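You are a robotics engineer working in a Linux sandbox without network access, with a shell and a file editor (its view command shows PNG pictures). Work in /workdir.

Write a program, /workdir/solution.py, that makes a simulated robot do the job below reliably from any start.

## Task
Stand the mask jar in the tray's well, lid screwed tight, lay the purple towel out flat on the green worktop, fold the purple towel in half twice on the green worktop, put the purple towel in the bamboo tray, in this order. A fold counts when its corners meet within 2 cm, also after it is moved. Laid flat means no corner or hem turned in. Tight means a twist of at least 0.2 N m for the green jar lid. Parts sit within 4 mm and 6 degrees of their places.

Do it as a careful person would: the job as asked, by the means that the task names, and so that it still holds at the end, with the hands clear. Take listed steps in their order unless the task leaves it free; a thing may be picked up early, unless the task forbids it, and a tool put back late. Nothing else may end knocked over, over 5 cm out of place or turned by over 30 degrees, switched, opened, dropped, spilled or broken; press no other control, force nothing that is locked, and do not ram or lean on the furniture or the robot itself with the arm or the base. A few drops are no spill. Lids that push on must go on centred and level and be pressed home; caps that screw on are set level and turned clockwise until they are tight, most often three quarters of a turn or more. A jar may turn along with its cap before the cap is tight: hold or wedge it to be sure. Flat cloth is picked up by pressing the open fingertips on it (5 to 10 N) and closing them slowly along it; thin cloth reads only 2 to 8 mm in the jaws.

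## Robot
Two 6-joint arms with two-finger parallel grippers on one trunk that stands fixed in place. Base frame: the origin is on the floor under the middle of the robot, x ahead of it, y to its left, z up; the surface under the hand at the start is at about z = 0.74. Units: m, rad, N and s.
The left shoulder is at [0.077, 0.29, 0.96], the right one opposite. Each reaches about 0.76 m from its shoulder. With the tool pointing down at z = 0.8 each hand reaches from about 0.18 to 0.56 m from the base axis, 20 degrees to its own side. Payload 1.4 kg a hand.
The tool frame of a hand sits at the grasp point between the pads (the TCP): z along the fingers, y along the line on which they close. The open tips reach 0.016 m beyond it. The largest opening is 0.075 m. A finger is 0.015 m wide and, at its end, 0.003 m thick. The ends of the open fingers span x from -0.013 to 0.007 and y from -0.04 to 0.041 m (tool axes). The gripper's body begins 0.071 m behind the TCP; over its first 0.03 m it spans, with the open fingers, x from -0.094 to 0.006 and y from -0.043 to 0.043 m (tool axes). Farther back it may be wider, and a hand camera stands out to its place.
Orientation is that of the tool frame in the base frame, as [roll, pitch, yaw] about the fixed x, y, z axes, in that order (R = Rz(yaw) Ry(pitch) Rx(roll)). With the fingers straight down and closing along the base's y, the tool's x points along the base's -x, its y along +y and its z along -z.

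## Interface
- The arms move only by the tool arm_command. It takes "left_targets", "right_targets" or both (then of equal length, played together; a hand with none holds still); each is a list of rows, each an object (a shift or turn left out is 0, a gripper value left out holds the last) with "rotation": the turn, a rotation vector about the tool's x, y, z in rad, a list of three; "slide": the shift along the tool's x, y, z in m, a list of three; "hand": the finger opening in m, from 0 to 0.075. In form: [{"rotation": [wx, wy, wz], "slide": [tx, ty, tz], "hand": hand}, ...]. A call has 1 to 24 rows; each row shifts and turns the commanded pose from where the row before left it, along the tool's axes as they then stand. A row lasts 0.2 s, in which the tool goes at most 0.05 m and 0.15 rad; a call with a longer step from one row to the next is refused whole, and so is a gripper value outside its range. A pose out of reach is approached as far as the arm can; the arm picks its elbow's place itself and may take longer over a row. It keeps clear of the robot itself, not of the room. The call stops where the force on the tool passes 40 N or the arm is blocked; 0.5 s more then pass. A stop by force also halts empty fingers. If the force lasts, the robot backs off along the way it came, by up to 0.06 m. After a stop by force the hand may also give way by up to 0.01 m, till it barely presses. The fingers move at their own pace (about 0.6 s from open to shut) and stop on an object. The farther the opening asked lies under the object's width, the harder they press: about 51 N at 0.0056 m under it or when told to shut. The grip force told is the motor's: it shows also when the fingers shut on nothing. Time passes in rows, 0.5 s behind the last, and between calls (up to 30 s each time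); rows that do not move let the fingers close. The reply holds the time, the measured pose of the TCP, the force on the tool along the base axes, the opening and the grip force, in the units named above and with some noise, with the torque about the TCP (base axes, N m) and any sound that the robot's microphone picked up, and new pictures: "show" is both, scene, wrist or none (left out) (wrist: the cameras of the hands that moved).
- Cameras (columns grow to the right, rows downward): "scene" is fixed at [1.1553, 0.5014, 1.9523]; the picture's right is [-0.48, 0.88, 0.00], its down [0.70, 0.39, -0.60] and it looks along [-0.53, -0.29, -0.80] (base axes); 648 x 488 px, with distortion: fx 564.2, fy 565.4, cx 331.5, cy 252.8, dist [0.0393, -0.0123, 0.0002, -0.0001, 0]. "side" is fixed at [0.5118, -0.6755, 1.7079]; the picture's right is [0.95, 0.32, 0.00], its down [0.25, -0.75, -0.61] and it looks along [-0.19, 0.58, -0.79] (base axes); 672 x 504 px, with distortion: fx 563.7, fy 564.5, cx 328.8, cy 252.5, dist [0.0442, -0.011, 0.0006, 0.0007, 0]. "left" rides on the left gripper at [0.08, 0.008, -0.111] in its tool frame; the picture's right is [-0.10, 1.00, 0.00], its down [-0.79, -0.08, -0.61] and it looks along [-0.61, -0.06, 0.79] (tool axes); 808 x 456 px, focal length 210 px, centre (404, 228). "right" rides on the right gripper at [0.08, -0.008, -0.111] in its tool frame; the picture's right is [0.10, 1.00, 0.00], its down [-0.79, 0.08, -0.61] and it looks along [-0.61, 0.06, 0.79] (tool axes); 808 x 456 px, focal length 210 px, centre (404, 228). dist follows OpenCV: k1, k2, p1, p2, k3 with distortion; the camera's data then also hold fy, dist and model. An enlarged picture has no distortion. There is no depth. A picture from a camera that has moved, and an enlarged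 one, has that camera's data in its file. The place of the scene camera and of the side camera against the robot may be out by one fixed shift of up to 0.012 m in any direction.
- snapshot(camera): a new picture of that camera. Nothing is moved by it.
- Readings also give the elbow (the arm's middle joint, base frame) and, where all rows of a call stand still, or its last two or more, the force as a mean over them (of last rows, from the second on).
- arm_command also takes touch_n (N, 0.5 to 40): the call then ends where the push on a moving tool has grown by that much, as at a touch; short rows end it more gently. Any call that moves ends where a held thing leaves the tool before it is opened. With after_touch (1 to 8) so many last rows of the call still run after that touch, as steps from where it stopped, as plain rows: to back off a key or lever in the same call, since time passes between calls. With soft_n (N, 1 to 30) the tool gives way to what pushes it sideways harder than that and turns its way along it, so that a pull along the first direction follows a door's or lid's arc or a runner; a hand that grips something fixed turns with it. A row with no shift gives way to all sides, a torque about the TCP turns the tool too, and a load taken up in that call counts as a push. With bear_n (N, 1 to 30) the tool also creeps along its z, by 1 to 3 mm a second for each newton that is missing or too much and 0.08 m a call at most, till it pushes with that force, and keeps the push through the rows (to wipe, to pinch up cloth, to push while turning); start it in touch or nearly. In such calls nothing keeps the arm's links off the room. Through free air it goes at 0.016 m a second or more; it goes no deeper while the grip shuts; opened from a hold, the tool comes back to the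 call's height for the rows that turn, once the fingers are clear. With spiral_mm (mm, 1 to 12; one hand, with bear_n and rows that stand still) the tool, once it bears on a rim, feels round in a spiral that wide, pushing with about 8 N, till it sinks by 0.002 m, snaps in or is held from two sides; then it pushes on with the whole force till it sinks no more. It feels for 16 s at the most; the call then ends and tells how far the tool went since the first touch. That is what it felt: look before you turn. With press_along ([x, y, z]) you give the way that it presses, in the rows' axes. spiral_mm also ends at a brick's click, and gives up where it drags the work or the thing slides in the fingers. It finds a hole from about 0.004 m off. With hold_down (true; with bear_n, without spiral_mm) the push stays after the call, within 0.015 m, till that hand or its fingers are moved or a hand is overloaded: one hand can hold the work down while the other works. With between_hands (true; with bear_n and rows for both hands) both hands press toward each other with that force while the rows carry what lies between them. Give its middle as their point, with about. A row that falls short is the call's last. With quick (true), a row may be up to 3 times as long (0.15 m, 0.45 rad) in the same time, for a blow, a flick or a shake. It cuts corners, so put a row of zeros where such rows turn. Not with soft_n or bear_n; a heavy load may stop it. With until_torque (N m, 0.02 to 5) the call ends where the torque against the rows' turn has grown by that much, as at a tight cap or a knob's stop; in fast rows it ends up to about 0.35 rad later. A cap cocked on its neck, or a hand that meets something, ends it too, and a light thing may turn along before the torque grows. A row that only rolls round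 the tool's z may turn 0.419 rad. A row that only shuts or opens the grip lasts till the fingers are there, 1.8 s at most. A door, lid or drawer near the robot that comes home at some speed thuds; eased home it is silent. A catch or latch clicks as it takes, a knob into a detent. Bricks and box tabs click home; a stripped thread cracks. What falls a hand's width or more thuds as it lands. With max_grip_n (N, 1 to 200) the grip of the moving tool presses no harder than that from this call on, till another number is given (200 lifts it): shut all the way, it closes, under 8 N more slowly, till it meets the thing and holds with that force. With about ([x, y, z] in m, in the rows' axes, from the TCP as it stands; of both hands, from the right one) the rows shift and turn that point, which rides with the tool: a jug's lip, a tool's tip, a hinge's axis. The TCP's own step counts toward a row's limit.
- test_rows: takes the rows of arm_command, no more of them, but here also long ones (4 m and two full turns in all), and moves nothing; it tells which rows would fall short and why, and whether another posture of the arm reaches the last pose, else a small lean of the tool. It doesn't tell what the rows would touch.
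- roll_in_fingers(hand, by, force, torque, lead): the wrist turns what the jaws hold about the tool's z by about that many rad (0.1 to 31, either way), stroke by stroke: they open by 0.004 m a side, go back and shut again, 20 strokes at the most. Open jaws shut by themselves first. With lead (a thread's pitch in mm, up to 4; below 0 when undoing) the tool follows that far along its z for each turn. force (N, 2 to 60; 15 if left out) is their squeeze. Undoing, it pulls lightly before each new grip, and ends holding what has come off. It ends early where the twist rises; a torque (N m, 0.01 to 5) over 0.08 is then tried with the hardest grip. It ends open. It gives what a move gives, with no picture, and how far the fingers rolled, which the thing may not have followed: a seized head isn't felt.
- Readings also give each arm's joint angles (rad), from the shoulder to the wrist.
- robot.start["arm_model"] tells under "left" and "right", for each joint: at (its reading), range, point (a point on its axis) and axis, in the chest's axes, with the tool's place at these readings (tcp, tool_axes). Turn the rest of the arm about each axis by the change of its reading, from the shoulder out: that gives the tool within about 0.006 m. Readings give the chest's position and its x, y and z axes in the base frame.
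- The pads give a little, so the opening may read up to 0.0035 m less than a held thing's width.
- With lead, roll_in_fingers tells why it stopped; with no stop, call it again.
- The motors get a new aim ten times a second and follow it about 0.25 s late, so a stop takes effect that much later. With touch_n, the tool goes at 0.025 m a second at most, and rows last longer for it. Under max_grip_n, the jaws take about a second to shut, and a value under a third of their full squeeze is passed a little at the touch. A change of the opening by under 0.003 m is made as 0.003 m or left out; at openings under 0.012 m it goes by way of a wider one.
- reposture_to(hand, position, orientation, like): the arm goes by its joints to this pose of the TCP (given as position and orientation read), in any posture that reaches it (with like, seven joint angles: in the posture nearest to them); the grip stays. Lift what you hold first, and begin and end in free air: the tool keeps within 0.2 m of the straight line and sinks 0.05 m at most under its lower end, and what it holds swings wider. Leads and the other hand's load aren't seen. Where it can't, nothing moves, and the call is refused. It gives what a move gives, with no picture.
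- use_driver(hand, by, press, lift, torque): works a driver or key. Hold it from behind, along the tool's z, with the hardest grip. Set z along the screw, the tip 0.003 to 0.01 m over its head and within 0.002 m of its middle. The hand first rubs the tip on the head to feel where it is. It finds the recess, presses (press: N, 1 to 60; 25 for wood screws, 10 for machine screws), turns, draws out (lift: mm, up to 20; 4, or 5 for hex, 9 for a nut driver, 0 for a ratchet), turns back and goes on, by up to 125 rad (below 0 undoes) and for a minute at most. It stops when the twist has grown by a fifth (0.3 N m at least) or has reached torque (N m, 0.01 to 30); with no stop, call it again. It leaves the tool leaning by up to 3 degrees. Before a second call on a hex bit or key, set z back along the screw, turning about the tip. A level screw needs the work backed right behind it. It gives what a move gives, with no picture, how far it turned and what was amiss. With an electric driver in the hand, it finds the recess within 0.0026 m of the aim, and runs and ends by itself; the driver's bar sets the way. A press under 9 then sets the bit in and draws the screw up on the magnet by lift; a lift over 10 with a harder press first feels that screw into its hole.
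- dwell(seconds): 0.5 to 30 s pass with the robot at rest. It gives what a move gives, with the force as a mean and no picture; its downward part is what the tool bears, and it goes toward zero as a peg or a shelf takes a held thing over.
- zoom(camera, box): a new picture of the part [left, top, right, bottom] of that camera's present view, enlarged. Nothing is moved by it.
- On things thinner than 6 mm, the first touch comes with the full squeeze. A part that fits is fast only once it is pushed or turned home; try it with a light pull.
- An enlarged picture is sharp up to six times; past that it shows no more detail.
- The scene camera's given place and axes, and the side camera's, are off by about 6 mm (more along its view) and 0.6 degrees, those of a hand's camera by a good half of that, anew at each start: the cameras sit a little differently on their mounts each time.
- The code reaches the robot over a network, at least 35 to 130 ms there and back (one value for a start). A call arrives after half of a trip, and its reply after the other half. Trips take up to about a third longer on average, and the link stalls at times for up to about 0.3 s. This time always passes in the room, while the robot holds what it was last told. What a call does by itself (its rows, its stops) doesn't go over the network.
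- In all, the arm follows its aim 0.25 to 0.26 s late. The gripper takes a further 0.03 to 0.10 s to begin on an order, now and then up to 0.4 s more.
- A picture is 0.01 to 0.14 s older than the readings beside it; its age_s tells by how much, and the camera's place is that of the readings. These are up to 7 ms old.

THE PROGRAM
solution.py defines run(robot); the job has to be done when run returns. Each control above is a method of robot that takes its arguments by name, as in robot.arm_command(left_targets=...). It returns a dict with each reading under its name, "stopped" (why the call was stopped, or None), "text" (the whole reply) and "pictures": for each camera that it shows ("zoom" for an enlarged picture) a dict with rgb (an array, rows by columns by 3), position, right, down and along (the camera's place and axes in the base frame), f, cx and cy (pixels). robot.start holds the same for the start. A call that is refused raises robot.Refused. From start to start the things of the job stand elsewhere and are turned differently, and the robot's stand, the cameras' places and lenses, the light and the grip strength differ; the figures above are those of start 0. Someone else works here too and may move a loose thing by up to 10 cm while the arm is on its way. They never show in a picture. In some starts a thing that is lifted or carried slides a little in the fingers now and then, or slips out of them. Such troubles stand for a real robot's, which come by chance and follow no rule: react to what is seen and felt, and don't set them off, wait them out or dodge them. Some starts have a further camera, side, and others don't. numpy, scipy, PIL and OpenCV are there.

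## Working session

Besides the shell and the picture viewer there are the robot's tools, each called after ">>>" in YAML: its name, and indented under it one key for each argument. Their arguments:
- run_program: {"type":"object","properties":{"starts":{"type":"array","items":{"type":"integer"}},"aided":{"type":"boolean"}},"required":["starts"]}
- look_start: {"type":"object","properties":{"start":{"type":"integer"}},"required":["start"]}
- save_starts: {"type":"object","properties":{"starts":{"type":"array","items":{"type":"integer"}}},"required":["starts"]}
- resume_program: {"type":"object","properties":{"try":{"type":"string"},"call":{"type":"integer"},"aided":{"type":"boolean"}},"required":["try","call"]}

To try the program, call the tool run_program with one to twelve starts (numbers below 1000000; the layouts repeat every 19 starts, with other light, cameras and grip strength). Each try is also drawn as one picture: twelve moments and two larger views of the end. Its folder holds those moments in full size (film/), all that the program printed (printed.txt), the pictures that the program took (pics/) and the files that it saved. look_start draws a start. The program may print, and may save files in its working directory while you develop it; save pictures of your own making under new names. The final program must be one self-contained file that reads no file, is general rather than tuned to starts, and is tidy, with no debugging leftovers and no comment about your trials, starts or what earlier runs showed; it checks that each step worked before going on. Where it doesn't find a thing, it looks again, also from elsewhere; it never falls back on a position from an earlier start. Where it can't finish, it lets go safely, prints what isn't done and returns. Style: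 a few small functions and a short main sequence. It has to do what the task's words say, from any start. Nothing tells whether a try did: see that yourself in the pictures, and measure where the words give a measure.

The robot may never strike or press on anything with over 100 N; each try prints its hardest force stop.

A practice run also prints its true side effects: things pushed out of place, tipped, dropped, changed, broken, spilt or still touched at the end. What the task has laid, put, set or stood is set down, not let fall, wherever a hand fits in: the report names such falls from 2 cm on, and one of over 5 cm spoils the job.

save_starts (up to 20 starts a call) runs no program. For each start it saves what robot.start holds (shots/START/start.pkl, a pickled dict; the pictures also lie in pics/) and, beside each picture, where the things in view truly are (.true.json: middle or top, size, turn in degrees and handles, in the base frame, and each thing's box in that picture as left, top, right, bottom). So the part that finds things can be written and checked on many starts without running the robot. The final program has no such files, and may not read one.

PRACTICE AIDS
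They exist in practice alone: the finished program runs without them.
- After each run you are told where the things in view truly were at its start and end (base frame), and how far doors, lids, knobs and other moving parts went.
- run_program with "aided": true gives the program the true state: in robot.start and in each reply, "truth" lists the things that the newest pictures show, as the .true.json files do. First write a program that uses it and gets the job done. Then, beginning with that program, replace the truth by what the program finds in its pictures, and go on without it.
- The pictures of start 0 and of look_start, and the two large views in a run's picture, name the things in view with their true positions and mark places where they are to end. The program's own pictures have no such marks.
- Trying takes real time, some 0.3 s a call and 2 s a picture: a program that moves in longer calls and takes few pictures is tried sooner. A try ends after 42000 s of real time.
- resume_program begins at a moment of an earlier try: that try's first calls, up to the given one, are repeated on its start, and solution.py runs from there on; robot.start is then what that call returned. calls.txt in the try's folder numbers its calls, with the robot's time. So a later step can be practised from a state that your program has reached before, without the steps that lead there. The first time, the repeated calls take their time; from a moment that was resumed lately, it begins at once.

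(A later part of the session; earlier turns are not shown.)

```bash
cd /workdir/dev; cat parts/b_vision.py parts/c_things.py
```

```text
# ---------------------------------------------------------------- pictures

HAND_OUTLINE = np.array([[-0.34, -0.21], [0.36, -0.21], [0.93, 0.36], [0.7, 0.9], [0.5, 1.2], [-0.5, 1.2],
                         [-0.75, 0.8], [-0.96, 0.34]])       # where a hand's camera sees its own gripper
GREY = np.array([-0.21, -0.14])                              # the tint of white, grey and black things


def chroma(rgb, blur=0.8):
    """Log ratios of green to red and to blue: they hardly change with shade."""
    logs = np.log(cv2.GaussianBlur(rgb.astype(np.float32), (0, 0), blur) + 8)
    return logs[..., 1:2] - logs[..., 0::2]


class View:
    """A picture of a hand's camera, with that camera's true pose."""

    def __init__(self, picture, arm):
        self.rgb, self.arm, self.joints = picture["rgb"], arm, arm.joints
        self.focal, self.centre = picture["f"], np.array([picture["cx"], picture["cy"]]) - 0.5
        self.given = (np.array(picture["position"], float),
                      square_up(np.c_[picture["right"], picture["down"], picture["along"]]))
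        self.place, self.axes = self.posed(arm.errors)

    def posed(self, errors):
        return self.arm.corrected(self.joints, *self.given, errors, mount=True)

    @cached_property
    def tint(self):
        """Chroma against the worktop's."""
        return chroma(self.rgb) - self.arm.colour

    def pixels(self, points):
        seen = (np.asarray(points, float) - self.place) @ self.axes
        return self.centre + self.focal * seen[..., :2] / np.maximum(seen[..., 2:], 1e-3)

    def rays(self, pixels):
        flat = (np.asarray(pixels, float) - self.centre) / self.focal
        return np.concatenate([flat, np.ones_like(flat[..., :1])], -1) @ self.axes.T

    def ground(self, pixels, height=0.0):
        rays = self.rays(pixels)
        return self.place[:2] + rays[..., :2] * (TOP + height - self.place[2]) / rays[..., 2:]

    def beside_hand(self):
        mask = np.ones(self.rgb.shape[:2], np.uint8)
        cv2.fillPoly(mask, [np.round(self.centre + self.focal * HAND_OUTLINE).astype(np.int32)], 0)
        return mask

    @cached_property
    def clear(self):
        """Where the picture shows something other than the black parts of the robot."""
        dark = cv2.GaussianBlur(self.rgb, (0, 0), 1).max(2) < 95
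        dark &= norm(self.tint - GREY) < 0.25
        dark = cv2.morphologyEx(dark.astype(np.uint8), cv2.MORPH_OPEN, np.ones((3, 3)))
        return cv2.dilate(dark, np.ones((5, 5))) == 0


def sample(image, pixels, outside=0.0):
    return ndimage.map_coordinates(image.astype(np.float32), [pixels[..., 1], pixels[..., 0]], order=1, cval=outside)


class Grid:
    """A map of the worktop's plane as an array: rows along x, columns along y."""

    def __init__(self, low=(0.05, -0.65), high=(1.0, 0.7), cell=0.002):
        self.low, self.cell = np.array(low), cell
        self.shape = tuple(np.ceil((np.array(high) - low) / cell).astype(int))
        self.points = self.place(np.moveaxis(np.indices(self.shape), 0, -1))

    def place(self, index):
        return self.low + self.cell * np.asarray(index)

    def index(self, place):
        return (np.asarray(place)[..., :2] - self.low) / self.cell

    def read(self, image, places):
        return sample(image, self.index(places)[..., ::-1])

    def warp(self, view, image, height=0.0):
        pixels = view.pixels(np.dstack([self.points, np.full(self.shape, TOP + height)])).astype(np.float32)
        return cv2.remap(image.astype(np.float32), pixels, None, cv2.INTER_LINEAR)

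    def share(self, views, test, height=0.0):
        """For each cell, the share of the views that see it in which it passes the test, and their number."""
        passed, seen = np.zeros(self.shape), np.zeros(self.shape)
        for view in views:
            passed += self.warp(view, test(view) & view.clear, height)
            seen += self.warp(view, view.clear, height)
        return passed / np.maximum(seen, 0.5), seen


def worktop_colour(views):
    """The commonest chroma of what lies in front of the robot."""
    points = Grid((0.3, -0.15), (0.7, 0.38), 0.01).points.reshape(-1, 2)
    colours = []
    for view in views:
        pixels = view.pixels(np.c_[points, np.full(len(points), TOP)])
        pixels = pixels[(sample(view.beside_hand(), pixels) > 0.9) & (sample(view.rgb[..., 1], pixels) > 70)]
        colours.append(chroma(view.rgb)[tuple(pixels.astype(int).T[::-1])])
    colours = np.concatenate(colours)
    return np.median(colours[norm(colours - np.median(colours, axis=0)) < 0.08], axis=0)


def is_worktop(view):
    return norm(view.tint) < 0.09


def largest(mask):
    labels, count = ndimage.label(mask)
    return labels == 1 + np.argmax(np.bincount(labels.ravel())[1:]) if count else mask


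def steepest(image, points, normals, reach, width=2.0):
    """Along each normal, where the image rises most: that pixel, the rise, and the values before and after it."""
    steps = np.arange(-reach - width, reach + width + 0.01, 0.5)
    values = sample(image, points[:, None] + normals[:, None] * steps[:, None], np.nan)
    span = int(4 * width)
    rise = np.nan_to_num(values[:, span:] - values[:, :-span], nan=-1e3)
    best, rows = rise.argmax(1), np.arange(len(points))
    near = np.clip(best[:, None] + np.arange(-4, 5), 0, rise.shape[1] - 1)
    weight = np.maximum(rise[rows[:, None], near] - 0.6 * rise[rows, best, None], 1e-9)
    offset = -reach + 0.5 * (weight * near).sum(1) / weight.sum(1)
    inside = (best > 0) & (best < rise.shape[1] - 1) & (rise.min(1) > -1e3)
    return points + normals * offset[:, None], np.where(inside, rise[rows, best], 0.0)


def pixel_normals(view, points, along, across):
    """The pixels of points on a line, and unit normals to it in the picture on the side of across."""
    pixels = view.pixels(points)
    normals = unit(view.pixels(points + 1e-3 * along) - pixels)[:, ::-1] * [1, -1]
    side = np.sign(((view.pixels(points + 1e-3 * across) - pixels) * normals).sum(1))
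    return pixels, normals * side[:, None]


# ---------------------------------------------------------------- calibration

SURVEY = [((0.28, 0.28, 0.98), (0.0, 0.0, 0.0)), ((0.38, 0.15, 0.96), (-0.4, 0.0, 0.0)),
          ((0.46, 0.24, 0.92), (-0.9, 0.0, 0.0)), ((0.47, 0.32, 0.97), (-0.1, 0.2, 0.0)),
          ((0.38, 0.33, 0.95), (0.7, 0.0, 0.0)), ((0.36, 0.22, 0.93), (0.3, 0.35, 0.2)),
          ((0.30, 0.16, 0.93), (-0.1, 0.0, -0.25)), ((0.36, 0.25, 1.0), (-0.3, 0.0, 0.0))]
REST = (0.28, 0.41, 0.99), (-0.25, 0.0, 0.0)
FINGERTIPS = np.array([[0.0042, -0.0395, 0.016], [0.0045, 0.0391, 0.016]])   # as the camera sees the open fingers' ends
ERROR_SIZES = np.r_[[0.007] * 3, [0.05] * 3, [0.015] * 3, [0.01] * 2, [0.005] * 3, [0.005] * 3]
PLAY = np.r_[[0.0015] * 3, [0.0004] * 3]


class Worktop:
    """The worktop's rectangle: its turn, and how far its near, far, right and left edges lie from the origin."""

    def __init__(self, numbers):
        self.numbers = np.array(numbers, float)
        self.near, self.far, self.right, self.left = numbers[1:]
        self.axes = turn([0, 0, numbers[0]])

    def edge(self, which, shares):
        """Points along one edge, its direction, and the way inward."""
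        across, along = (0, 1) if which < 2 else (1, 0)
        low, high = self.numbers[1 + 2 * along:3 + 2 * along]
        points = (self.numbers[1 + which] * self.axes[:, across] + TOP * UP
                  + np.outer(low + shares * (high - low), self.axes[:, along]))
        return points, self.axes[:, along], self.axes[:, across] * (-1) ** which

    def room(self, places):
        """How far places lie inside the edges."""
        local = np.asarray(places)[..., :2] @ self.axes[:2, :2]
        return np.minimum(local - [self.near, self.right], [self.far, self.left] - local).min(-1)


def rough_worktop(views):
    grid = Grid(cell=0.004)
    green = grid.share(views, is_worktop)[0] > 0.4
    green = largest(ndimage.binary_opening(green, iterations=2))
    if green.sum() * grid.cell ** 2 < 0.2:
        raise Failed("the green worktop was not found")
    places = grid.points[green]
    angle = (np.radians(cv2.minAreaRect(places.astype(np.float32))[2]) + np.pi / 4) % (np.pi / 2) - np.pi / 4
    local = places @ turn([0, 0, angle])[:2, :2]
    return Worktop(np.r_[angle, np.percentile(local, [0.1, 99.9], axis=0).T.ravel()])


def worktop_edges(views, worktop, reach):
    """Rows of view, edge and the ray in the camera's axes, for the points at which the views show an edge."""
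    found = []
    for number, view in enumerate(views):
        green = cv2.GaussianBlur(view.rgb.astype(np.float32) @ np.float32([-0.6, 1, -0.4]), (0, 0), 0.7)
        clear, plain = view.clear & (view.beside_hand() > 0), is_worktop(view)
        for which in range(4):
            points, along, inward = worktop.edge(which, np.linspace(0.03, 0.97, 50))
            pixels, normals = pixel_normals(view, points, along, inward)
            pixels, rise = steepest(green, pixels, normals, reach)
            good = (rise > 10) & (sample(plain, pixels + 4 * normals) > 0.9) & (sample(clear, pixels - 3 * normals) > 0.9)
            rays = view.rays(pixels[good]) @ view.axes
            found.append(np.c_[np.tile([number, which], (len(rays), 1)), rays])
    return np.concatenate(found)


def shared_features(views):
    """Rows of two views and the rays, in their cameras' axes, to a feature that both show."""
    sift, matcher = cv2.SIFT_create(700, contrastThreshold=0.015, enable_precise_upscale=True), cv2.BFMatcher()
    marks, rays, found = [], [], []
    for view in views:
        mask = view.beside_hand() & view.clear
        keys, mark = sift.detectAndCompute(cv2.cvtColor(view.rgb, cv2.COLOR_RGB2GRAY), mask)
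        marks.append(mark)
        rays.append(view.rays(np.reshape([key.pt for key in keys], (-1, 2))) @ view.axes)
    for i in range(len(views)):
        for j in range(i):
            if min(len(rays[i]), len(rays[j])) > 10:
                pairs = sorted((a.distance / (b.distance + 1e-6), a.queryIdx, a.trainIdx)
                               for a, b in matcher.knnMatch(marks[i], marks[j], k=2))
                found += [np.r_[i, j, rays[i][a], rays[j][b]] for ratio, a, b in pairs[:80] if ratio < 0.72]
    return np.array(found)


def seen_fingertips(views):
    """The rays, in the camera's axes, to the ends of the open fingers, which stay put while all else moves."""
    image = np.median([view.rgb[185:245, 320:490].max(2) for view in views], axis=0).astype(np.float32)
    image = cv2.resize(image, None, fx=4, fy=4, interpolation=cv2.INTER_CUBIC)
    dark = image < (np.percentile(image, 3) + np.median(image)) / 2
    tips = []
    for first in (0, 340):
        rows, columns = np.nonzero(largest(dark[:, first:first + 340]))
        end = rows < rows.min() + 8
        tips.append([320 + (first + columns[end].mean() - 1.5) / 4, 185 + (rows.min() - 2) / 4])
    return (np.array(tips) - views[0].centre) / views[0].focal


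def calibrate(arms, views):
    """Fits the arms' errors, so that all views agree on their features and on a level, square worktop."""
    pairs = shared_features(views)
    first, second = pairs[:, :2].astype(int).T
    owner = [arms.index(view.arm) for view in views]
    tips = [seen_fingertips([view for view in views if view.arm is arm]) for arm in arms]
    sizes = np.r_[ERROR_SIZES, ERROR_SIZES, np.ones(5), np.tile(PLAY, len(views))]
    focal, edges = views[0].focal, np.zeros((0, 5))

    def cameras(x):
        poses = [view.posed(x[17 * k:17 * k + 17]) for view, k in zip(views, owner)]
        return np.array([pose[0] for pose in poses]), np.array([pose[1] for pose in poses])

    def tip_misses(x):
        misses = []
        for k, arm in enumerate(arms):
            view, errors = views[owner.index(k)], x[17 * k:17 * k + 17]
            tool, camera = arm.corrected(view.joints, *arm.chain(view.joints)[:2], errors), view.posed(errors)
            seen = (tool[0] + FINGERTIPS @ tool[1].T - camera[0]) @ camera[1]
            misses.append((seen[:, :2] / seen[:, 2:] - tips[k]).ravel() * focal)
        return np.concatenate(misses)

    def misses(x, places, axes):
        play = x[39:].reshape(-1, 6)
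        places, axes = places + play[:, 3:], Rotation.from_rotvec(play[:, :3]).as_matrix() @ axes
        a, b = np.einsum("nij,nj->ni", axes[first], pairs[:, 2:5]), np.einsum("nij,nj->ni", axes[second], pairs[:, 5:])
        base = places[first] - places[second]
        across_a, across_b = np.cross(base, a), np.cross(base, b)
        features = (across_a * b).sum(1) / np.hypot(norm(across_a), norm(across_b) + 1e-9)
        number, which = edges[:, :2].astype(int).T
        lines = [Worktop(x[34:39]).edge(k, np.zeros(1)) for k in range(4)]
        point, along = np.array([line[0][0] for line in lines]), np.array([line[1] for line in lines])
        plane = np.einsum("nji,nj->ni", axes[number], np.cross(point[which] - places[number], along[which]))
        return focal * np.r_[features, (plane * edges[:, 2:]).sum(1) / norm(plane[:, :2])]

    def adjust(x, scales):
        for scale in scales:
            posed, nudges = cameras(x), 1e-6 * np.eye(len(x))
            now, tip = misses(x, *posed), tip_misses(x)
            slope = np.stack([misses(x + d, *(cameras(x + d) if k < 34 else posed)) - now
                              for k, d in enumerate(nudges)], 1) / 1e-6
            tip_slope = np.stack([tip_misses(x + d) - tip if k < 34 else 0 * tip for k, d in enumerate(nudges)], 1) / 1e-6
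            weight = 0.5 * scale ** 2 / (scale ** 2 + now ** 2) ** 2
            tip_weight = 4 / (1 + (tip / 10) ** 2)
            prior = np.where(sizes < 1, sizes ** -2, 0)
            x = x - np.linalg.solve((slope.T * weight) @ slope + (tip_slope.T * tip_weight) @ tip_slope + np.diag(prior + 10),
                                    slope.T @ (weight * now) + tip_slope.T @ (tip_weight * tip) + prior * x)
        for k, arm in enumerate(arms):
            arm.errors = x[17 * k:17 * k + 17]
        for view, play in zip(views, x[39:].reshape(-1, 6)):
            place, axes = view.posed(view.arm.errors)
            view.place, view.axes = place + play[3:], turn(play[:3]) @ axes
        return x, now

    x, _ = adjust(np.zeros(len(sizes)), (25, 15, 8, 4, 2, 1, 1))
    x[34:39] = rough_worktop(views).numbers
    for reach, scales in ((14, (6, 3, 2)), (5, (1.5, 1, 0.7, 0.7))):
        edges = worktop_edges(views, Worktop(x[34:39]), reach)
        x, left = adjust(x, scales)
    if (abs(left[:len(pairs)]) < 1).sum() < 200 or (abs(left[len(pairs):]) < 1).sum() < 150:
        raise Failed("the hands' cameras could not be calibrated")
    return Worktop(x[34:39])


def station(arm, numbers):
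    """The pose that is given for the left hand, mirrored for the right one."""
    (x, y, z), (yaw, pitch, roll) = numbers
    return np.array([x, arm.sign * y, z]), facing(arm.sign * yaw, pitch, arm.sign * roll)


def scan(body, stations=(SURVEY[1], SURVEY[3], REST)):
    """Looks round with both hands, which end at rest; keeps the views."""
    body.views = []
    for one in stations:
        body.travel({arm: station(arm, one) for arm in body.arms}, rest=2, hand=OPEN, show="wrist")
        body.views += [View(body.reply["pictures"][arm.side], arm) for arm in body.arms]
    return body.views


def survey(body):
    """The first look round, by which the hands are calibrated."""
    views = scan(body, SURVEY + [REST])
    for arm in body.arms:
        arm.colour = worktop_colour([view for view in views if view.arm is arm])
    body.worktop = calibrate(body.arms, views)
    return views


def look(body, arm, points=None):
    """A new view of a hand's camera; with points, enlarged to the part that holds them."""
    if points is None:
        return View(body.robot.snapshot(camera=arm.side)["pictures"][arm.side], arm)
    whole = look(body, arm)
    pixels, size = whole.pixels(points), np.array(whole.rgb.shape[1::-1])
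    half = np.clip((np.ptp(pixels, axis=0) / size).max(), 1 / 6, 1) * size / 2
    middle = np.clip((pixels.min(0) + pixels.max(0)) / 2, half, size - half)
    box = [int(round(edge)) for edge in (*(middle - half), *(middle + half))]
    return View(body.robot.zoom(camera=arm.side, box=box)["pictures"]["zoom"], arm)


# ---------------------------------------------------------------- finding the jar, its lid and the tray

def is_lid(view):
    return (view.tint[..., 0] > 0.14) & (view.tint[..., 1] > 0.03)


def is_jar(view):
    return (abs(view.tint - [-0.2, -0.07]) < [0.13, 0.19]).all(-1)


def is_cream(view):
    return norm(view.tint - [-0.11, 0.06]) < 0.07


def is_tray(view):
    return (view.tint[..., 0] < -0.17) & (view.tint[..., 1] > 0.05)


def is_towel(view):
    return (view.tint[..., 0] < -0.22) & (view.tint[..., 1] < -0.34)


class Round:
    """A round thing: the height at which it is held, and its circular edges as radius, height and the colour inside."""

    def __init__(self, name, level, circles):
        self.name, self.level, self.tests = name, level, [circle[2] for circle in circles]
        angles = np.linspace(0, 2 * np.pi, 48, endpoint=False)
        self.circle = np.repeat(np.arange(len(circles)), len(angles))
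        self.outward = np.tile(np.c_[np.cos(angles), np.sin(angles), 0 * angles], (len(circles), 1))
        radius, height = np.array([circle[:2] for circle in circles])[self.circle].T
        self.points = radius[:, None] * self.outward + height[:, None] * UP
        self.height = height.max()


LID = Round("the lid", 0.009, [(0.0271, 0.0128, is_lid), (0.0275, 0.0, is_lid)])
OPEN_JAR = Round("the jar", 0.022, [(0.0238, 0.048, is_jar), (0.0205, 0.048, is_jar), (0.027, 0.036, is_jar), (0.0265, 0.001, is_jar)])
SHUT_JAR = Round("the closed jar", 0.043, [(0.0271, 0.052, is_lid), (0.0275, 0.039, is_lid), (0.0265, 0.001, is_jar)])
JAR_FROM_BELOW = Round("the jar", 0.015, [(0.0271, 0.052, is_lid), (0.0275, 0.039, is_lid), (0.0265, 0.001, lambda view: view.clear)])
WELL = Round("the well", 0.02, [(0.0333, 0.0225, is_tray), (0.0302, 0.0225, is_tray), (0.028, 0.0195, is_tray), (0.028, 0.005, is_tray)])


def spot(body, thing, needed=True):
    """Where the last look round showed the lid's green or, in the open jar, the cream."""
    grid = Grid(cell=0.003)
    share = grid.share(body.views, is_cream if thing is OPEN_JAR else is_lid, thing.height - 0.005)[0]
    share = ndimage.white_tophat(ndimage.gaussian_filter(share, 1), round(0.08 / grid.cell))
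    score = ndimage.gaussian_filter(share, 0.012 / grid.cell) * (body.worktop.room(grid.points) > 0.01)
    if score.max() > (0.3 if thing is OPEN_JAR else 0.2):
        return grid.points.reshape(-1, 2)[score.argmax()]
    if needed:
        raise Failed(f"{thing.name} was not found")
    return None


def match(view, thing, poses, ways, reach, hidden):
    """Shifts each pose of a thing along two ways till its circles lie on edges of the view; gives the best, and how well."""
    colours = np.array([test(view) for test in thing.tests])
    scale, corner = view.focal / norm(poses[0][0] - view.place), np.array(view.rgb.shape[1::-1]) - 1
    for step, count in ((0.001, round(reach / 0.001)), (0.00025, 5)):
        logs = np.log(cv2.GaussianBlur(view.rgb.astype(np.float32), (0, 0), 0.7 + 0.5 * step * scale) + 20)
        logs[hidden] = np.nan
        steps = step * np.arange(-count, count + 1)
        shifts, found = np.stack(np.meshgrid(steps, steps), -1).reshape(-1, 2) @ ways, []
        for place, axes in poses:
            deep, *sides = (view.pixels(place + shifts[:, None] + (thing.points + side * thing.outward) @ axes.T)
                            for side in (-0.0015, -step - 0.0003, step + 0.0003))
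            inner, outer = (cv2.remap(logs, np.float32(side), None, cv2.INTER_LINEAR, borderValue=(np.nan,) * 3) for side in sides)
            column, row = np.moveaxis(np.clip(deep + 0.5, 0, corner).astype(int), -1, 0)
            scores = np.nan_to_num(np.sqrt(norm(inner - outer)) * colours[thing.circle, row, column] - 0.22).mean(1)
            found.append(((place + shifts[scores.argmax()], axes), scores.max() - 0.1 * norm(turn_between(poses[0][1], axes))))
        poses = [pose for pose, _ in found]
    return max(found, key=lambda one: one[1])


def outline(view, thing, pose):
    """The part of the view that a thing covers."""
    corners = cv2.convexHull(np.int32(view.pixels(pose[0] + (thing.points + 0.001 * thing.outward) @ pose[1].T)))
    return cv2.fillConvexPoly(np.zeros(view.rgb.shape[:2], np.uint8), corners, 1) > 0


def surroundings(point, top, bottom=0.0):
    return np.array([at(point, height) + [x, y, 0] for x in (-0.045, 0.045) for y in (-0.045, 0.045) for height in (bottom, top)])


def measure(view, thing, point, height=0.0, hidden=False, reach=0.017):
    """Just where an upright thing is that is expected near a point."""
    hidden = hidden | ~view.clear
    pose, score = match(view, thing, [(at(point, height), np.eye(3))], np.eye(3)[:2], reach, hidden)
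    shown = outline(view, thing, pose) & ~hidden
    share = (np.any([test(view) for test in thing.tests], axis=0) & shown).sum() / (shown.sum() + 1)
    trace("measure", view, thing, pose, score, share)
    if share + score < 0.7:
        raise Failed(f"{thing.name} isn't where it was seen")
    return pose[0][:2]


def find_tray(body):
    """The middle of the tray's far end, and the way from its big compartment to there."""
    grid = Grid()
    mask = grid.share([view for view in body.views if view.arm is body.right], is_tray, 0.026)[0] > 0.8
    mask &= body.worktop.room(grid.points) > -0.005
    mask = largest(ndimage.binary_opening(ndimage.binary_closing(mask, iterations=3), iterations=3))
    if mask.sum() * grid.cell ** 2 < 0.04:
        raise Failed("the tray was not found")
    corners = cv2.boxPoints(cv2.minAreaRect(np.float32(grid.points[mask] * 1000))) / 1000
    along = max(corners[1] - corners[0], corners[2] - corners[1], key=norm)
    along = along * np.sign(along[0])
    return corners.mean(0) + along / 2, unit(along)


def clearance(body, places, others):
    """How far places lie from the towel, the tray and the round things at the other points."""
    grid = Grid(cell=0.004)
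    taken = (grid.share(body.views, is_towel, 0.01)[0] > 0.5) | (grid.share(body.views, is_tray, 0.02)[0] > 0.6)
    taken = ndimage.binary_opening(taken, iterations=2)
    room = grid.read(ndimage.distance_transform_edt(~taken) * grid.cell, places)
    return np.min([room] + [norm(places - point) - 0.028 for point in others], axis=0)
```

```bash
cd /workdir/dev; cat parts/d_jar.py
```

```text
# ---------------------------------------------------------------- the jar

PAD = np.array([-0.002, 0.0, 0.01])          # the middle of the fingertips' pads, in the tool's axes
LID_SET = 0.042                              # height of the lid's lower edge as it lies on the neck
WELL_FLOOR = 0.005
MEETING = np.array([0.35, 0.24]), 0.17       # where, and how high, both hands hold the jar
SIDE_START = at([0.3, -0.05], 0.22), facing(1.15, 0.8)
SWINGS = np.array(sorted(np.arange(-1.65, 1.66, 0.15), key=abs))
TIGHT = 0.4                                  # the twist at which the lid is left


class Hold:
    """How a thing sits in a hand: its foot in the tool's axes, and the hand's pitch with the thing upright."""

    def __init__(self, thing, pitch, foot=None):
        self.thing, self.pitch = thing, pitch
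        self.foot = PAD - thing.level * facing(0, pitch)[2] if foot is None else foot

    def tool(self, point, height, yaw):
        """The tool's pose at which the thing stands upright with its foot at this height."""
        axes = facing(yaw, self.pitch)
        return at(point, height) - axes @ self.foot, axes

    def pose(self, tool, tilt=0.0):
        """The thing's pose, if it has swung between the pads by tilt."""
        swing = turn([0, tilt, 0])
        return tool[0] + tool[1] @ (PAD + swing @ (self.foot - PAD)), tool[1] @ swing @ facing(0, self.pitch).T

    def note(self, tool, pose):
        up = pose[1][:, 2] @ tool[1]
        self.foot, self.pitch = (pose[0] - tool[0]) @ tool[1] * [1, 0, 1], np.arctan2(-up[0], -up[2])


def holds_round(arm):
    return 0.048 < arm.gap < 0.058


def outward(arm, point):
    return heading(point - arm.points[0, :2])


def yaws(body, arm, hold, point, height, spare=0.0):
    """The yaws at which the hand can set its thing down at a point, or by spare beyond it; the most outward first."""
    point = point + spare * toward(outward(arm, point))
    for yaw in outward(arm, point) + SWINGS:
        if body.fits(arm, hold.tool(point, height + 0.04, yaw), hold.tool(point, height, yaw)):
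            yield yaw


def choose(choices, what):
    for choice in choices:
        return choice
    raise Failed(f"no way was found to {what}")


def holds(body, arm, thing, point, goal, others):
    """The holds and yaws that serve at the point and at the goal: first the upright ones with room for the fingers."""
    angles = outward(arm, point) + SWINGS
    across = 0.042 * toward(angles + np.pi / 2).T
    room = np.minimum(*clearance(body, np.array([point + across, point - across]), others))
    costs = 60 * np.maximum(0, 0.016 - room) + 0.05 * abs(SWINGS)
    pitches = [pitch for pitch in np.arange(-0.48, 0.95, 0.12) if any(True for _ in yaws(body, arm, Hold(thing, pitch), *goal, 0.015))]
    for _, pitch, yaw in sorted((abs(pitch) + cost, pitch, yaw) for pitch in pitches for cost, yaw in zip(costs, angles)):
        hold = Hold(thing, pitch)
        poses = [hold.tool(point + spare * toward(outward(arm, point)), 0, yaw) for spare in (-0.008, 0.012)]
        in_sight = poses[0][0][0] + poses[0][1][0] @ (CAMERA - 0.03 * UP) > BAR
        if in_sight and all(body.fits(arm, shifted(backed_off(pose, 0.05), 0.04 * UP), pose) for pose in poses):
            yield hold, yaw


def check_hold(body, arm, hold, view=None):
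    """Looks how the thing sits in the fingers now."""
    if not holds_round(arm):
        raise Failed(f"{hold.thing.name} isn't in the hand")
    tool = arm.pose
    place, axes = hold.pose(tool)
    view = view or look(body, arm, place + 1.5 * hold.thing.points @ axes.T)
    tilts = np.r_[0:0.1:0.025, -0.025:-0.1:-0.025, 0.1:0.5:0.05, -0.1:-0.5:-0.05]
    pose, score = match(view, hold.thing, [hold.pose(tool, tilt) for tilt in tilts], tool[1].T[::2], 0.008, ~view.clear)
    trace("hold", view, hold.thing, pose, score, hold.pitch, hold.foot)
    hold.note(tool, pose)
    trace("held", hold.pitch, hold.foot)
    return pose


def close_on(body, arm, hold, point, yaw):
    """Finds a thing from just above it, and shuts the fingers on it."""
    thing = hold.thing
    above = (thing.height - thing.level + 0.025) / np.cos(hold.pitch)
    body.travel({arm: backed_off(hold.tool(point, 0, yaw), above)}, height=0.12, hand=OPEN, rest=2)
    point = measure(look(body, arm, surroundings(point, thing.height)), thing, point)
    pose = hold.tool(point, 0, yaw)
    body.settle(arm, backed_off(pose, above - 0.015), backed_off(pose, 0.006), pose)
    trace("at", arm, pose)
    hold.note(arm.pose, (at(point, 0), np.eye(3)))
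    body.grip([arm], 0)
    if not holds_round(arm):
        raise Failed(f"the fingers missed {thing.name}")
    return point


def pick(body, arm, thing, point, goal, others=()):
    hold, yaw = choose(holds(body, arm, thing, point, goal, others), f"take {thing.name}")
    trace("pick", thing.name, hold.pitch, yaw)
    point = close_on(body, arm, hold, point, yaw)
    arm.load = hold, point
    body.go(arm, hold.tool(point, 0.025, yaw), step=0.015, rest=2)
    check_hold(body, arm, hold)
    return hold


def carry(body, arm, hold, point, height, yaw):
    """Takes a held thing to hover at a point, no higher than what lies on the way demands."""
    start = hold.pose(arm.pose)[0][:2]
    crosses = clearance(body, np.linspace(start, point, 30), ()).min() < 0.035
    goal = hold.tool(point, height, yaw)
    body.travel({arm: goal}, height=goal[0][2] - TOP - height + (0.11 if crosses else 0.065), step=0.03, rest=2)


def align(body, arm, hold, target, point, yaw):
    """Brings a held thing just over a target, after a look past it at the target; gives where that is."""
    height = target.height + 0.02
    past = next(point + by * toward(yaw) for by in (0.05, 0.035, 0.02, 0)
                if by == 0 or body.fits(arm, hold.tool(point + by * toward(yaw), height, yaw)))
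    carry(body, arm, hold, past, height, yaw)
    view = look(body, arm, np.r_[surroundings(point, target.height), surroundings(past, height + hold.thing.height)])
    point = measure(view, target, point, hidden=outline(view, hold.thing, check_hold(body, arm, hold, view)))
    body.go(arm, hold.tool(point, height, yaw), step=0.02)
    return point


def press(body, arm, hold, point, height, yaw, force):
    """Lowers a held thing onto its seat; gives how far above the seat it stays."""
    body.settle(arm, hold.tool(point, height - arm.give(point, force), yaw))
    return hold.pose(arm.pose)[0][2] - TOP - height


def seat(body, arm, hold, target, point, height, yaw):
    """Lowers a held thing into its seat in a target; where it stays on the rim, tries round about."""
    point = align(body, arm, hold, target, point, yaw) - 0.001 * toward(outward(arm, point))
    for shift in (0, *(0.0025 * toward(yaw + sixth * np.pi / 3) for sixth in (3, 0, 2, 5, 1, 4))):
        body.settle(arm, *(hold.tool(point + shift, target.height + gap, yaw) for gap in (0.009, 0.005, 0.002)))
        above = press(body, arm, hold, point + shift, height, yaw, 3)
        trace("seat", target.name, above, hold.pose(arm.pose)[0][:2] - point)
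        if above < (target.height - height) / 2:
            arm.load = None
            return hold.pose(arm.pose)[0][:2]
    raise Failed(f"{hold.thing.name} did not go home")


def let_go(body, arm):
    """Takes the push off a thing, opens the fingers and draws them off it."""
    body.go(arm, arm.pose)
    body.grip([arm], OPEN)
    arm.load = None
    body.go(arm, backed_off(arm.aimed, 0.045))


def set_down(body, arm, hold, point):
    yaw = choose(yaws(body, arm, hold, point, 0), f"set {hold.thing.name} down")
    carry(body, arm, hold, point, 0.02, yaw)
    check_hold(body, arm, hold)
    body.settle(arm, hold.tool(point, 0.006, yaw))
    trace("down", press(body, arm, hold, point, 0, yaw, 3))
    let_go(body, arm)


def free_spot(body, cost, others=()):
    """The place on the worktop with room for the jar and the fingers that costs least."""
    places = Grid((0.28, -0.3), (0.6, 0.5), 0.01).points.reshape(-1, 2)
    room = np.minimum(clearance(body, places, others), body.worktop.room(places))
    return places[np.argmin(cost(places) + 20 * np.maximum(0, 0.06 - room))]


def outside_zone(body, places, margin=0.0):
    """How far places lie outside the zone in which the left hand can turn freely while it points down."""
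    distance = norm(places - body.left.points[0, :2])
    beyond = np.maximum.reduce([distance - 0.41, 0.29 - places[..., 0], places[..., 1] - body.worktop.left + 0.045])
    return np.maximum(0, beyond + margin)


def twist(body, arm, centre, angle, **options):
    """Turns the hand clockwise about the upright through centre, by the angle or as far as it can."""
    poses, (place, axes) = [], arm.aimed
    for swing in (turn(-part * UP) for part in np.sign(angle) * np.arange(0.12, abs(angle) + 0.01, 0.12)):
        pose = at(centre, 0) + swing @ (place - at(centre, 0)), swing @ axes
        if not body.fits(arm, shifted(pose, (arm.pose[0] - place) * UP)):
            break
        poses.append(pose)
    return 0.12 * len(poses), body.go(arm, *poses, **options)


def put_lid_on(body, lid, jar):
    """Sets the lid on the neck and turns it till the jar, pressed on the worktop, turns along."""
    arm = body.left
    hold = pick(body, arm, LID, lid, (jar, LID_SET), [jar])
    yaw = choose(sorted(yaws(body, arm, hold, jar, LID_SET, 0.01), reverse=True), "set the lid on")
    jar = seat(body, arm, hold, OPEN_JAR, jar, LID_SET, yaw)
    press(body, arm, hold, jar, LID_SET, yaw, 10)
    turned = twist(body, arm, jar, 3)[0]
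    trace("turned", turned, arm)
    while turned < 5:
        jar = hold.pose(arm.pose)[0][:2]
        let_go(body, arm)
        hold = Hold(SHUT_JAR, 0.0)
        yaw = choose(sorted(yaws(body, arm, hold, jar, 0, 0.01), reverse=True), "turn the lid")
        jar = close_on(body, arm, hold, jar, yaw)
        press(body, arm, hold, jar, 0, yaw, 14)
        turned += max(1, twist(body, arm, jar, 3)[0])
        trace("turned", turned, arm)
    let_go(body, arm)


def steady_jar(body, hold):
    """The right hand takes the jar's body from the side, while the left one holds it by the lid."""
    arm, foot = body.right, hold.pose(body.left.pose)[0]
    point, height, axes = foot[:2], foot[2] - TOP, facing(1.15, np.pi / 2)
    body.travel({arm: SIDE_START}, hand=OPEN, rest=0)
    body.settle(arm, *(backed_off((foot + 0.015 * UP, axes), by) for by in (0.07, 0.045)))
    point = measure(look(body, arm, surroundings(point, height + 0.06, height)), JAR_FROM_BELOW, point, height, reach=0.012)
    body.settle(arm, *(backed_off((at(point, height + 0.015), axes), by) for by in (0.02, 0.006, 0)))
    trace("side", arm, point - foot[:2])
    body.grip([arm], 0)
    trace("side", arm, body.left)
    if not holds_round(arm):
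        raise Failed("the right hand missed the jar")
    body.move({arm: [arm.pose] for arm in body.arms}, rest=2)


def draw_away(body):
    """The right hand lets go of the jar's body and leaves."""
    arm = body.right
    body.grip([arm], OPEN)
    body.go(arm, backed_off(arm.aimed, 0.07), SIDE_START, station(arm, REST))


def twist_felt(body):
    return (body.reply["left_wrist_torque"][2] - body.reply["right_wrist_torque"][2]) / 2


def screw_home(body, hold):
    """One stroke of the left hand against the right one; gives whether the lid is tight."""
    arm, start = body.left, body.left.aimed
    trace("stroke", arm, body.right)
    if twist(body, arm, hold.pose(arm.aimed)[0], 2.2, step=0.02, until_torque=0.25)[1]:
        for _ in range(12):
            trace("tight", twist_felt(body), arm, body.right)
            if twist_felt(body) > TIGHT:
                return True
            body.send({arm: [{"rotation": [0, 0, 0.05]}, {}]})
            arm.aim = arm.aim[0], arm.aim[1] @ turn([0, 0, 0.05])
    body.grip([arm], OPEN)
    body.go(arm, start)
    body.settle(arm, hold.tool(*MEETING, heading(-start[1][:, 0])))
    body.grip([arm], 0)
    return False


def tighten(body, jar):
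    """Lifts the jar by its lid and screws that tight against the other hand; gives how the jar is then held."""
    arm = body.left
    hold = pick(body, arm, SHUT_JAR, jar, MEETING)
    carry(body, arm, hold, *MEETING, 1.3)
    check_hold(body, arm, hold)
    steady_jar(body, hold)
    tight = any(screw_home(body, hold) for _ in range(4))
    draw_away(body)
    check_hold(body, arm, hold)
    if not tight:
        raise Failed("the lid did not get tight")
    return hold


def shared_spot(body):
    return free_spot(body, lambda places: np.maximum(*(norm(places - arm.points[0, :2]) for arm in body.arms)))


def move(body, thing, point, goal, others=()):
    set_down(body, body.left, pick(body, body.left, thing, point, (goal, 0), others), goal)


def bring_near(body, thing, point, others=()):
    move(body, thing, point, free_spot(body, lambda places: 8 * outside_zone(body, places, 0.015) + norm(places - point), others), others)


def stand_in_well(body, jar, well):
    arm = body.right
    hold = pick(body, arm, SHUT_JAR, jar, (well, WELL_FLOOR))
    seat(body, arm, hold, WELL, well, WELL_FLOOR, choose(yaws(body, arm, hold, well, WELL_FLOOR, 0.008), "reach the well"))
    let_go(body, arm)


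def jar_step(body):
    """Looks where the jar and its lid are and takes the next step; gives whether the closed jar stands in the well."""
    scan(body)
    lid = spot(body, LID)
    trace("step", lid)
    if (jar := spot(body, OPEN_JAR, needed=False)) is not None:
        body.tight = False
        if outside_zone(body, jar):
            bring_near(body, OPEN_JAR, jar, [lid])
        elif outside_zone(body, lid, -0.07):
            bring_near(body, LID, lid, [jar])
        else:
            put_lid_on(body, lid, jar)
        return False
    jar, (end, along) = spot(body, SHUT_JAR), find_tray(body)
    well, shared = end - 0.04 * along, shared_spot(body)
    if not body.tight and outside_zone(body, jar, -0.02):
        bring_near(body, SHUT_JAR, jar)
    elif not body.tight:
        hold, body.tight = tighten(body, jar), True
        set_down(body, body.left, hold, shared if any(True for _ in yaws(body, body.left, hold, shared, 0)) else jar)
    elif norm(jar - well) < 0.015:
        return True
    elif norm(jar - body.right.points[0, :2]) > norm(shared - body.right.points[0, :2]) + 0.03 and jar[1] > 0:
        move(body, SHUT_JAR, jar, shared)
    else:
        stand_in_well(body, jar, well)
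    return False


def put_back(body):
    """After a mishap: sets down what a hand still carries where it came from, and opens the hands."""
    if abs(body.right.pose[1][2, 2]) < 0.5:
        draw_away(body)
    for arm in body.arms:
        if arm.load and holds_round(arm):
            (hold, point), arm.load = arm.load, None
            set_down(body, arm, hold, point)
        elif arm.pose[0][2] < TOP + 0.1:
            let_go(body, arm)


def persist(body, step, tidy, times):
    """Repeats a step till it says that its part of the job is done."""
    for _ in range(times):
        try:
            if step(body):
                return
        except Failed as mishap:
            print("Trying again:", mishap)
            trace("FAILED", mishap)
            tidy(body)
    raise Failed("it did not work in all tries")
```

```bash
cd /workdir/dev; cat parts/e_towel.py
```

```text
# ---------------------------------------------------------------- seeing and pinching the towel

LENGTH, WIDTH = 0.435, 0.275
LAYER = 0.003                   # how much higher the pressed fingertips stay for each layer of cloth
CORNERS = np.array([[-1, -1], [1, -1], [1, 1], [-1, 1]])        # near right, far right, far left, near left


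class Shape:
    """The part of the worktop that the towel covers, as some views show it."""

    def __init__(self, body, views, height=0.004, grid=Grid(cell=0.0015)):
        towel = sum(grid.warp(view, is_towel(view) & view.clear, height) for view in views)
        bare = sum(grid.warp(view, is_worktop(view) | is_tray(view), height) for view in views)
        mask = (towel > 0.5) & (towel > 2.5 * bare - 0.5) & (body.worktop.room(grid.points) > 0.006)
        self.grid, self.mask = grid, ndimage.binary_fill_holes(largest(ndimage.binary_opening(mask)))
        self.points = grid.points[self.mask]
        self.outline = grid.points[self.mask & ~ndimage.binary_erosion(self.mask)]
        self.share = len(self.points) * grid.cell ** 2 / (LENGTH * WIDTH)
        if self.share < 0.005:
            raise Failed("the towel was not found")

    def tip(self, way):
        """The point that lies farthest along a way."""
        reach = self.points @ toward(way)
        return self.points[reach > reach.max() - 0.001].mean(0)

    def wedge(self, tip, radius=0.05):
        """The way from a tip into the cloth, and half the angle that the cloth fills there."""
        points = self.points[norm(self.points - tip) < radius]
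        return heading(points.mean(0) - tip), len(points) * (self.grid.cell / radius) ** 2

    def inside(self, point, margin):
        """The nearest point that lies well within the cloth."""
        depth = ndimage.distance_transform_edt(self.mask) * self.grid.cell
        points = self.grid.points[depth >= min(margin, depth.max())]
        return points[norm(points - point).argmin()]

    def rectangle(self, size):
        """The corners and the turn of the rectangle of this size whose sides best follow the outline."""
        fits = []
        for angle in np.radians(np.arange(-90, 90, 2)):
            axes = turn([0, 0, angle])[:2, :2]
            local = self.outline @ axes
            for corner in CORNERS:
                middle = corner * (np.percentile(corner * local, 95, axis=0) - np.divide(size, 2))
                beyond = (abs(local - middle) - np.divide(size, 2)).max(1)
                score = np.exp(-(beyond / 0.012) ** 2).mean() - 2 * (beyond > 0.02).mean()
                fits.append((score, (middle + CORNERS * size / 2) @ axes.T, angle))
        return max(fits, key=lambda fit: fit[0])[1:]

    def corner(self, way, near=0.035, far=0.1):
        """Where the two edges that run toward the tip along a way would meet."""
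        tip = self.tip(way)
        offsets = self.outline - tip
        ring, side = (norm(offsets) > near) & (norm(offsets) < far), offsets @ toward(way + np.pi / 2) > 0
        normals, levels = [], []
        for points in self.outline[ring & side], self.outline[ring & ~side]:
            if len(points) < 10:
                raise Failed("a corner of the towel can't be seen")
            normals.append(np.linalg.svd(points - points.mean(0), full_matrices=False)[2][1])
            levels.append(normals[-1] @ points.mean(0))
        return np.linalg.lstsq(normals, levels, rcond=0.2)[0] if abs(np.dot(*normals)) < 0.5 else tip + 0.03 * toward(way)

    def survey(self):
        """For the towel spread out: its turn, its four tips, and how much is missing at each."""
        ideal, angle = self.rectangle((WIDTH, LENGTH))
        ways = angle + np.arctan2(*CORNERS.T[::-1])
        tips = np.array([self.tip(way) for way in ways])
        blunt = np.array([(self.corner(way) - tip) @ toward(way) for way, tip in zip(ways, tips)])
        return angle, ideal, tips, np.maximum(blunt, norm(ideal - tips) - 0.025)


def see_towel(body, height=0.004):
    shape = Shape(body, scan(body), height)
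    trace("shape", shape, body.views)
    return shape


def holds_cloth(arm):
    return arm.gap > 0.0015


def reaching(body, arm, points, yaw, roll=0.0, slack=0.0, pitch=0.0):
    """The axes nearest to a yaw and a pitch with which the hand can work at points of the worktop."""
    tries = [(abs(lean - pitch) + 0.8 * abs(swing), lean, yaw + swing) for lean in np.arange(-0.6, 0.81, 0.1)
             for swing in np.arange(-slack, slack + 0.01, 0.15)]
    for _, pitch, yaw in sorted(tries):
        axes = facing(yaw, pitch, roll)
        if body.fits(arm, *((at(point + by * toward(outward(arm, point)), height), axes)
                            for point in np.reshape(points, (-1, 2)) for by, height in ((0.01, 0.05), (0, 0.018)))):
            return axes
    raise Failed(f"the {arm.side} hand can't reach the towel there")


def fingertips(point, height, axes):
    """The tool's pose at which the middle between the fingertips lies at this height over a point."""
    return at(point, height) - TIP * axes[:, 2], axes


def pressing(arm, point, axes, force, layers=1):
    return fingertips(point, 0.002 + LAYER * layers - arm.give(point, force), axes)


def press_on(body, spots, opening, force, layers=1):
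    """Presses the open fingertips on the cloth at each hand's point and axes."""
    height = 0.002 + LAYER * layers
    body.travel({arm: fingertips(point, height + 0.025, axes) for arm, (point, axes) in spots.items()}, 0.1, hand=opening, rest=0)
    if body.move({arm: [fingertips(point, height + 0.012, axes), pressing(arm, point, axes, force, layers)]
                  for arm, (point, axes) in spots.items()}, step=0.015):
        raise Failed("a hand was stopped over the towel")


def shut_on(body, arms):
    body.grip(arms, 0, 30)
    trace("pinch", *arms)
    if not all(map(holds_cloth, arms)):
        raise Failed("the fingers missed the towel")


def pinch(body, spots, opening, force, layers=1):
    press_on(body, spots, opening, force, layers)
    shut_on(body, spots)


def lead(body, paths, **options):
    """Moves hands that hold the towel through their points, heights and axes."""
    stopped = body.move({arm: [fingertips(*one) for one in path] for arm, path in paths.items()}, **{"step": 0.025, **options})
    if stopped or not ("hand" in options or all(map(holds_cloth, paths))):
        raise Failed("the towel was lost on the way")


def lay_down(body):
    """After a mishap: lays down what the hands still hold of the towel, and opens them."""
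    for arm in body.arms:
        if arm.lost:
            body.renew_aim(arm)
    holding = [arm for arm in body.arms if holds_cloth(arm) and arm.gap < 0.025 and arm.pose[0][2] > TOP + 0.04]
    if holding:
        middle = work_place(body)
        body.move({arm: [raised(arm.aimed, 0.05), fingertips(middle + [0.03, arm.sign * 0.13], 0.12, facing()),
                         fingertips(middle + [0.08, arm.sign * 0.16], 0.015, facing())] for arm in holding}, step=0.025)
    body.grip(body.arms, OPEN)


# ---------------------------------------------------------------- spreading the towel

def work_place(body):
    """Where the middle of the spread towel is to lie."""
    return np.array([max(0.275, body.worktop.near + 0.03) + WIDTH / 2, max(0.0, body.worktop.left - 0.43)])


def grip_point(shape, arm, side):
    """Where, and with which yaw, a hand pinches the tip on its own side of the far (1) or near (-1) edge."""
    tip = shape.tip(np.arctan2(arm.sign, side))
    inward, half = shape.wedge(tip)
    swing = arm.sign * side * min(half, 0.9)
    return tip + 0.037 * toward(inward + 0.44 * swing), wrap(inward + swing + arm.sign * np.pi / 2)


def draw_in(body, shape, shift):
    """Drags the whole heap by a shift."""
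    point = shape.inside(shape.points.mean(0), 0.04)
    arm = min(body.arms, key=lambda arm: norm(point - arm.points[0, :2]))
    axes = reaching(body, arm, [point, point + shift], outward(arm, point), slack=0.6)
    pinch(body, {arm: (point, axes)}, OPEN, 10, layers=3)
    lead(body, {arm: [(point, 0.025, axes), (point + shift, 0.025, axes)]})
    body.grip([arm], OPEN)


def stretch(body, y, apart):
    """Lifts the towel, and moves the hands apart till the edge between them is taut; gives how far apart they are then."""
    lead(body, {arm: [(arm.aimed[0][:2], 0.06, arm.aimed[1]), ([0.42, y + arm.sign * apart / 2], 0.2, facing())] for arm in body.arms})
    for apart in np.arange(apart, LENGTH, 0.02):
        lead(body, {arm: [([0.4, y + arm.sign * apart / 2], 0.29, facing())] for arm in body.arms}, rest=2)
        lag = sum(arm.sign * (arm.aimed[0] - arm.pose[0])[1] for arm in body.arms)
        if lag > 0.018:
            trace("stretch", apart, lag, body.left.gap, body.right.gap)
            return apart - lag + 0.008
    return apart


def lay_out(body, side, apart):
    """Lets the towel hang from both hands, and lays it down so that their edge is its far (1) or near (-1) one."""
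    x, y = work_place(body)
    apart = stretch(body, y, apart)
    places = {arm: np.array([x - side * WIDTH / 2, y + arm.sign * apart / 2]) for arm in body.arms}
    for steps in (((-0.06, 0.29),), ((0.02, 0.25), (0.08, 0.205), (0.22, 0.045), (0.26, 0.02))):
        lead(body, {arm: [(place + [side * by, 0], height, facing()) for by, height in steps] for arm, place in places.items()}, rest=3)
    places = {arm: place + [side * 0.26, 0] for arm, place in places.items()}
    body.move({arm: [pressing(arm, place, facing(), 3)] for arm, place in places.items()}, step=0.01)
    body.move({arm: [pressing(arm, place + [0, arm.sign * 0.028], facing(), 3)] for arm, place in places.items()},
              step=0.005, hand=(0.004, 0.06))


def take_edge(body, shape, side):
    """Pinches both ends of the far (1) or near (-1) edge; gives how far apart the hands may surely be."""
    left, right = body.arms
    (point, yaw), other = grip_point(shape, left, side), grip_point(shape, right, side)[0]
    trace("grip", point, yaw)
    pinch(body, {left: (point, reaching(body, left, point, yaw, slack=1.2))}, 0.045, 8)
    if point[1] - other[1] < 0.25:
        point = np.array([min(point[0], other[0]), other[1] + 0.32])
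        lead(body, {left: [(left.aimed[0][:2], 0.03, left.aimed[1]), (point, 0.03, facing())]})
        body.travel({right: station(right, SURVEY[1])}, rest=2)
        shape = Shape(body, [look(body, right)])
        trace("shape", shape, [look(body, right)])
    other, yaw = grip_point(shape, right, side)
    trace("grip", other, yaw)
    pinch(body, {right: (other, reaching(body, right, other, yaw, slack=1.2))}, 0.045, 8)
    return max(0.23, norm(point - other) - 0.05)


def sweep(body, shape, middle, corner):
    """One hand holds the towel down, while the other one strokes it out from the middle toward a corner."""
    arm = body.left if corner[1] > middle[1] else body.right
    holder, way = body.other(arm), unit(corner - middle)
    held, start = shape.inside(middle - 0.2 * unit(way + [0, arm.sign]), 0.035), shape.inside(middle, 0.03)
    start = start + way * max(0, 0.19 - (start - held) @ way)
    end = corner - 0.01 * way
    axes = reaching(body, arm, [start, end], heading(-way), slack=0.6, pitch=0.1)
    press_on(body, {holder: (held, reaching(body, holder, held, arm.sign * 1.1, slack=0.6, pitch=0.5))}, 0.04, 10)
    press_on(body, {arm: (start, axes)}, 0.04, 2)
    body.go(arm, *(pressing(arm, point, axes, 2) for point in np.linspace(start, end, 5)[1:]), step=0.02)
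    trace("swept", held, start, end, arm)
    body.move({one: [raised(one.aimed, 0.06)] for one in body.arms})


def spread_step(body):
    """Looks how the towel lies and takes the next step; gives whether it lies flat where it is to be folded."""
    shape, swept, body.swept = see_towel(body), body.swept, 0.0
    side = turned = 1
    if shape.share > 0.6:
        angle, ideal, tips, missing = shape.survey()
        trace("survey", angle, missing, norm(tips - np.roll(tips, 1, 0)))
        if missing.max() < 0.011:
            if shape.share > 0.965 and abs(angle) < 0.2 and norm(tips.mean(0) - work_place(body)) < 0.05:
                return True
        elif shape.share > swept + 0.01:
            body.swept = shape.share
            sweep(body, shape, ideal.mean(0), ideal[missing.argmax()])
            return False
        else:
            side, turned = (1 if missing[1:3].max() < missing[::3].max() else -1), -1
    beyond = max(norm(grip_point(shape, arm, side)[0] - arm.points[0, :2]) for arm in body.arms) - 0.56
    if beyond > 0:
        draw_in(body, shape, (beyond + 0.05) * unit(work_place(body) - [0.05, 0] - shape.points.mean(0)))
    else:
        lay_out(body, side * turned, take_edge(body, shape, side))
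    return False
```

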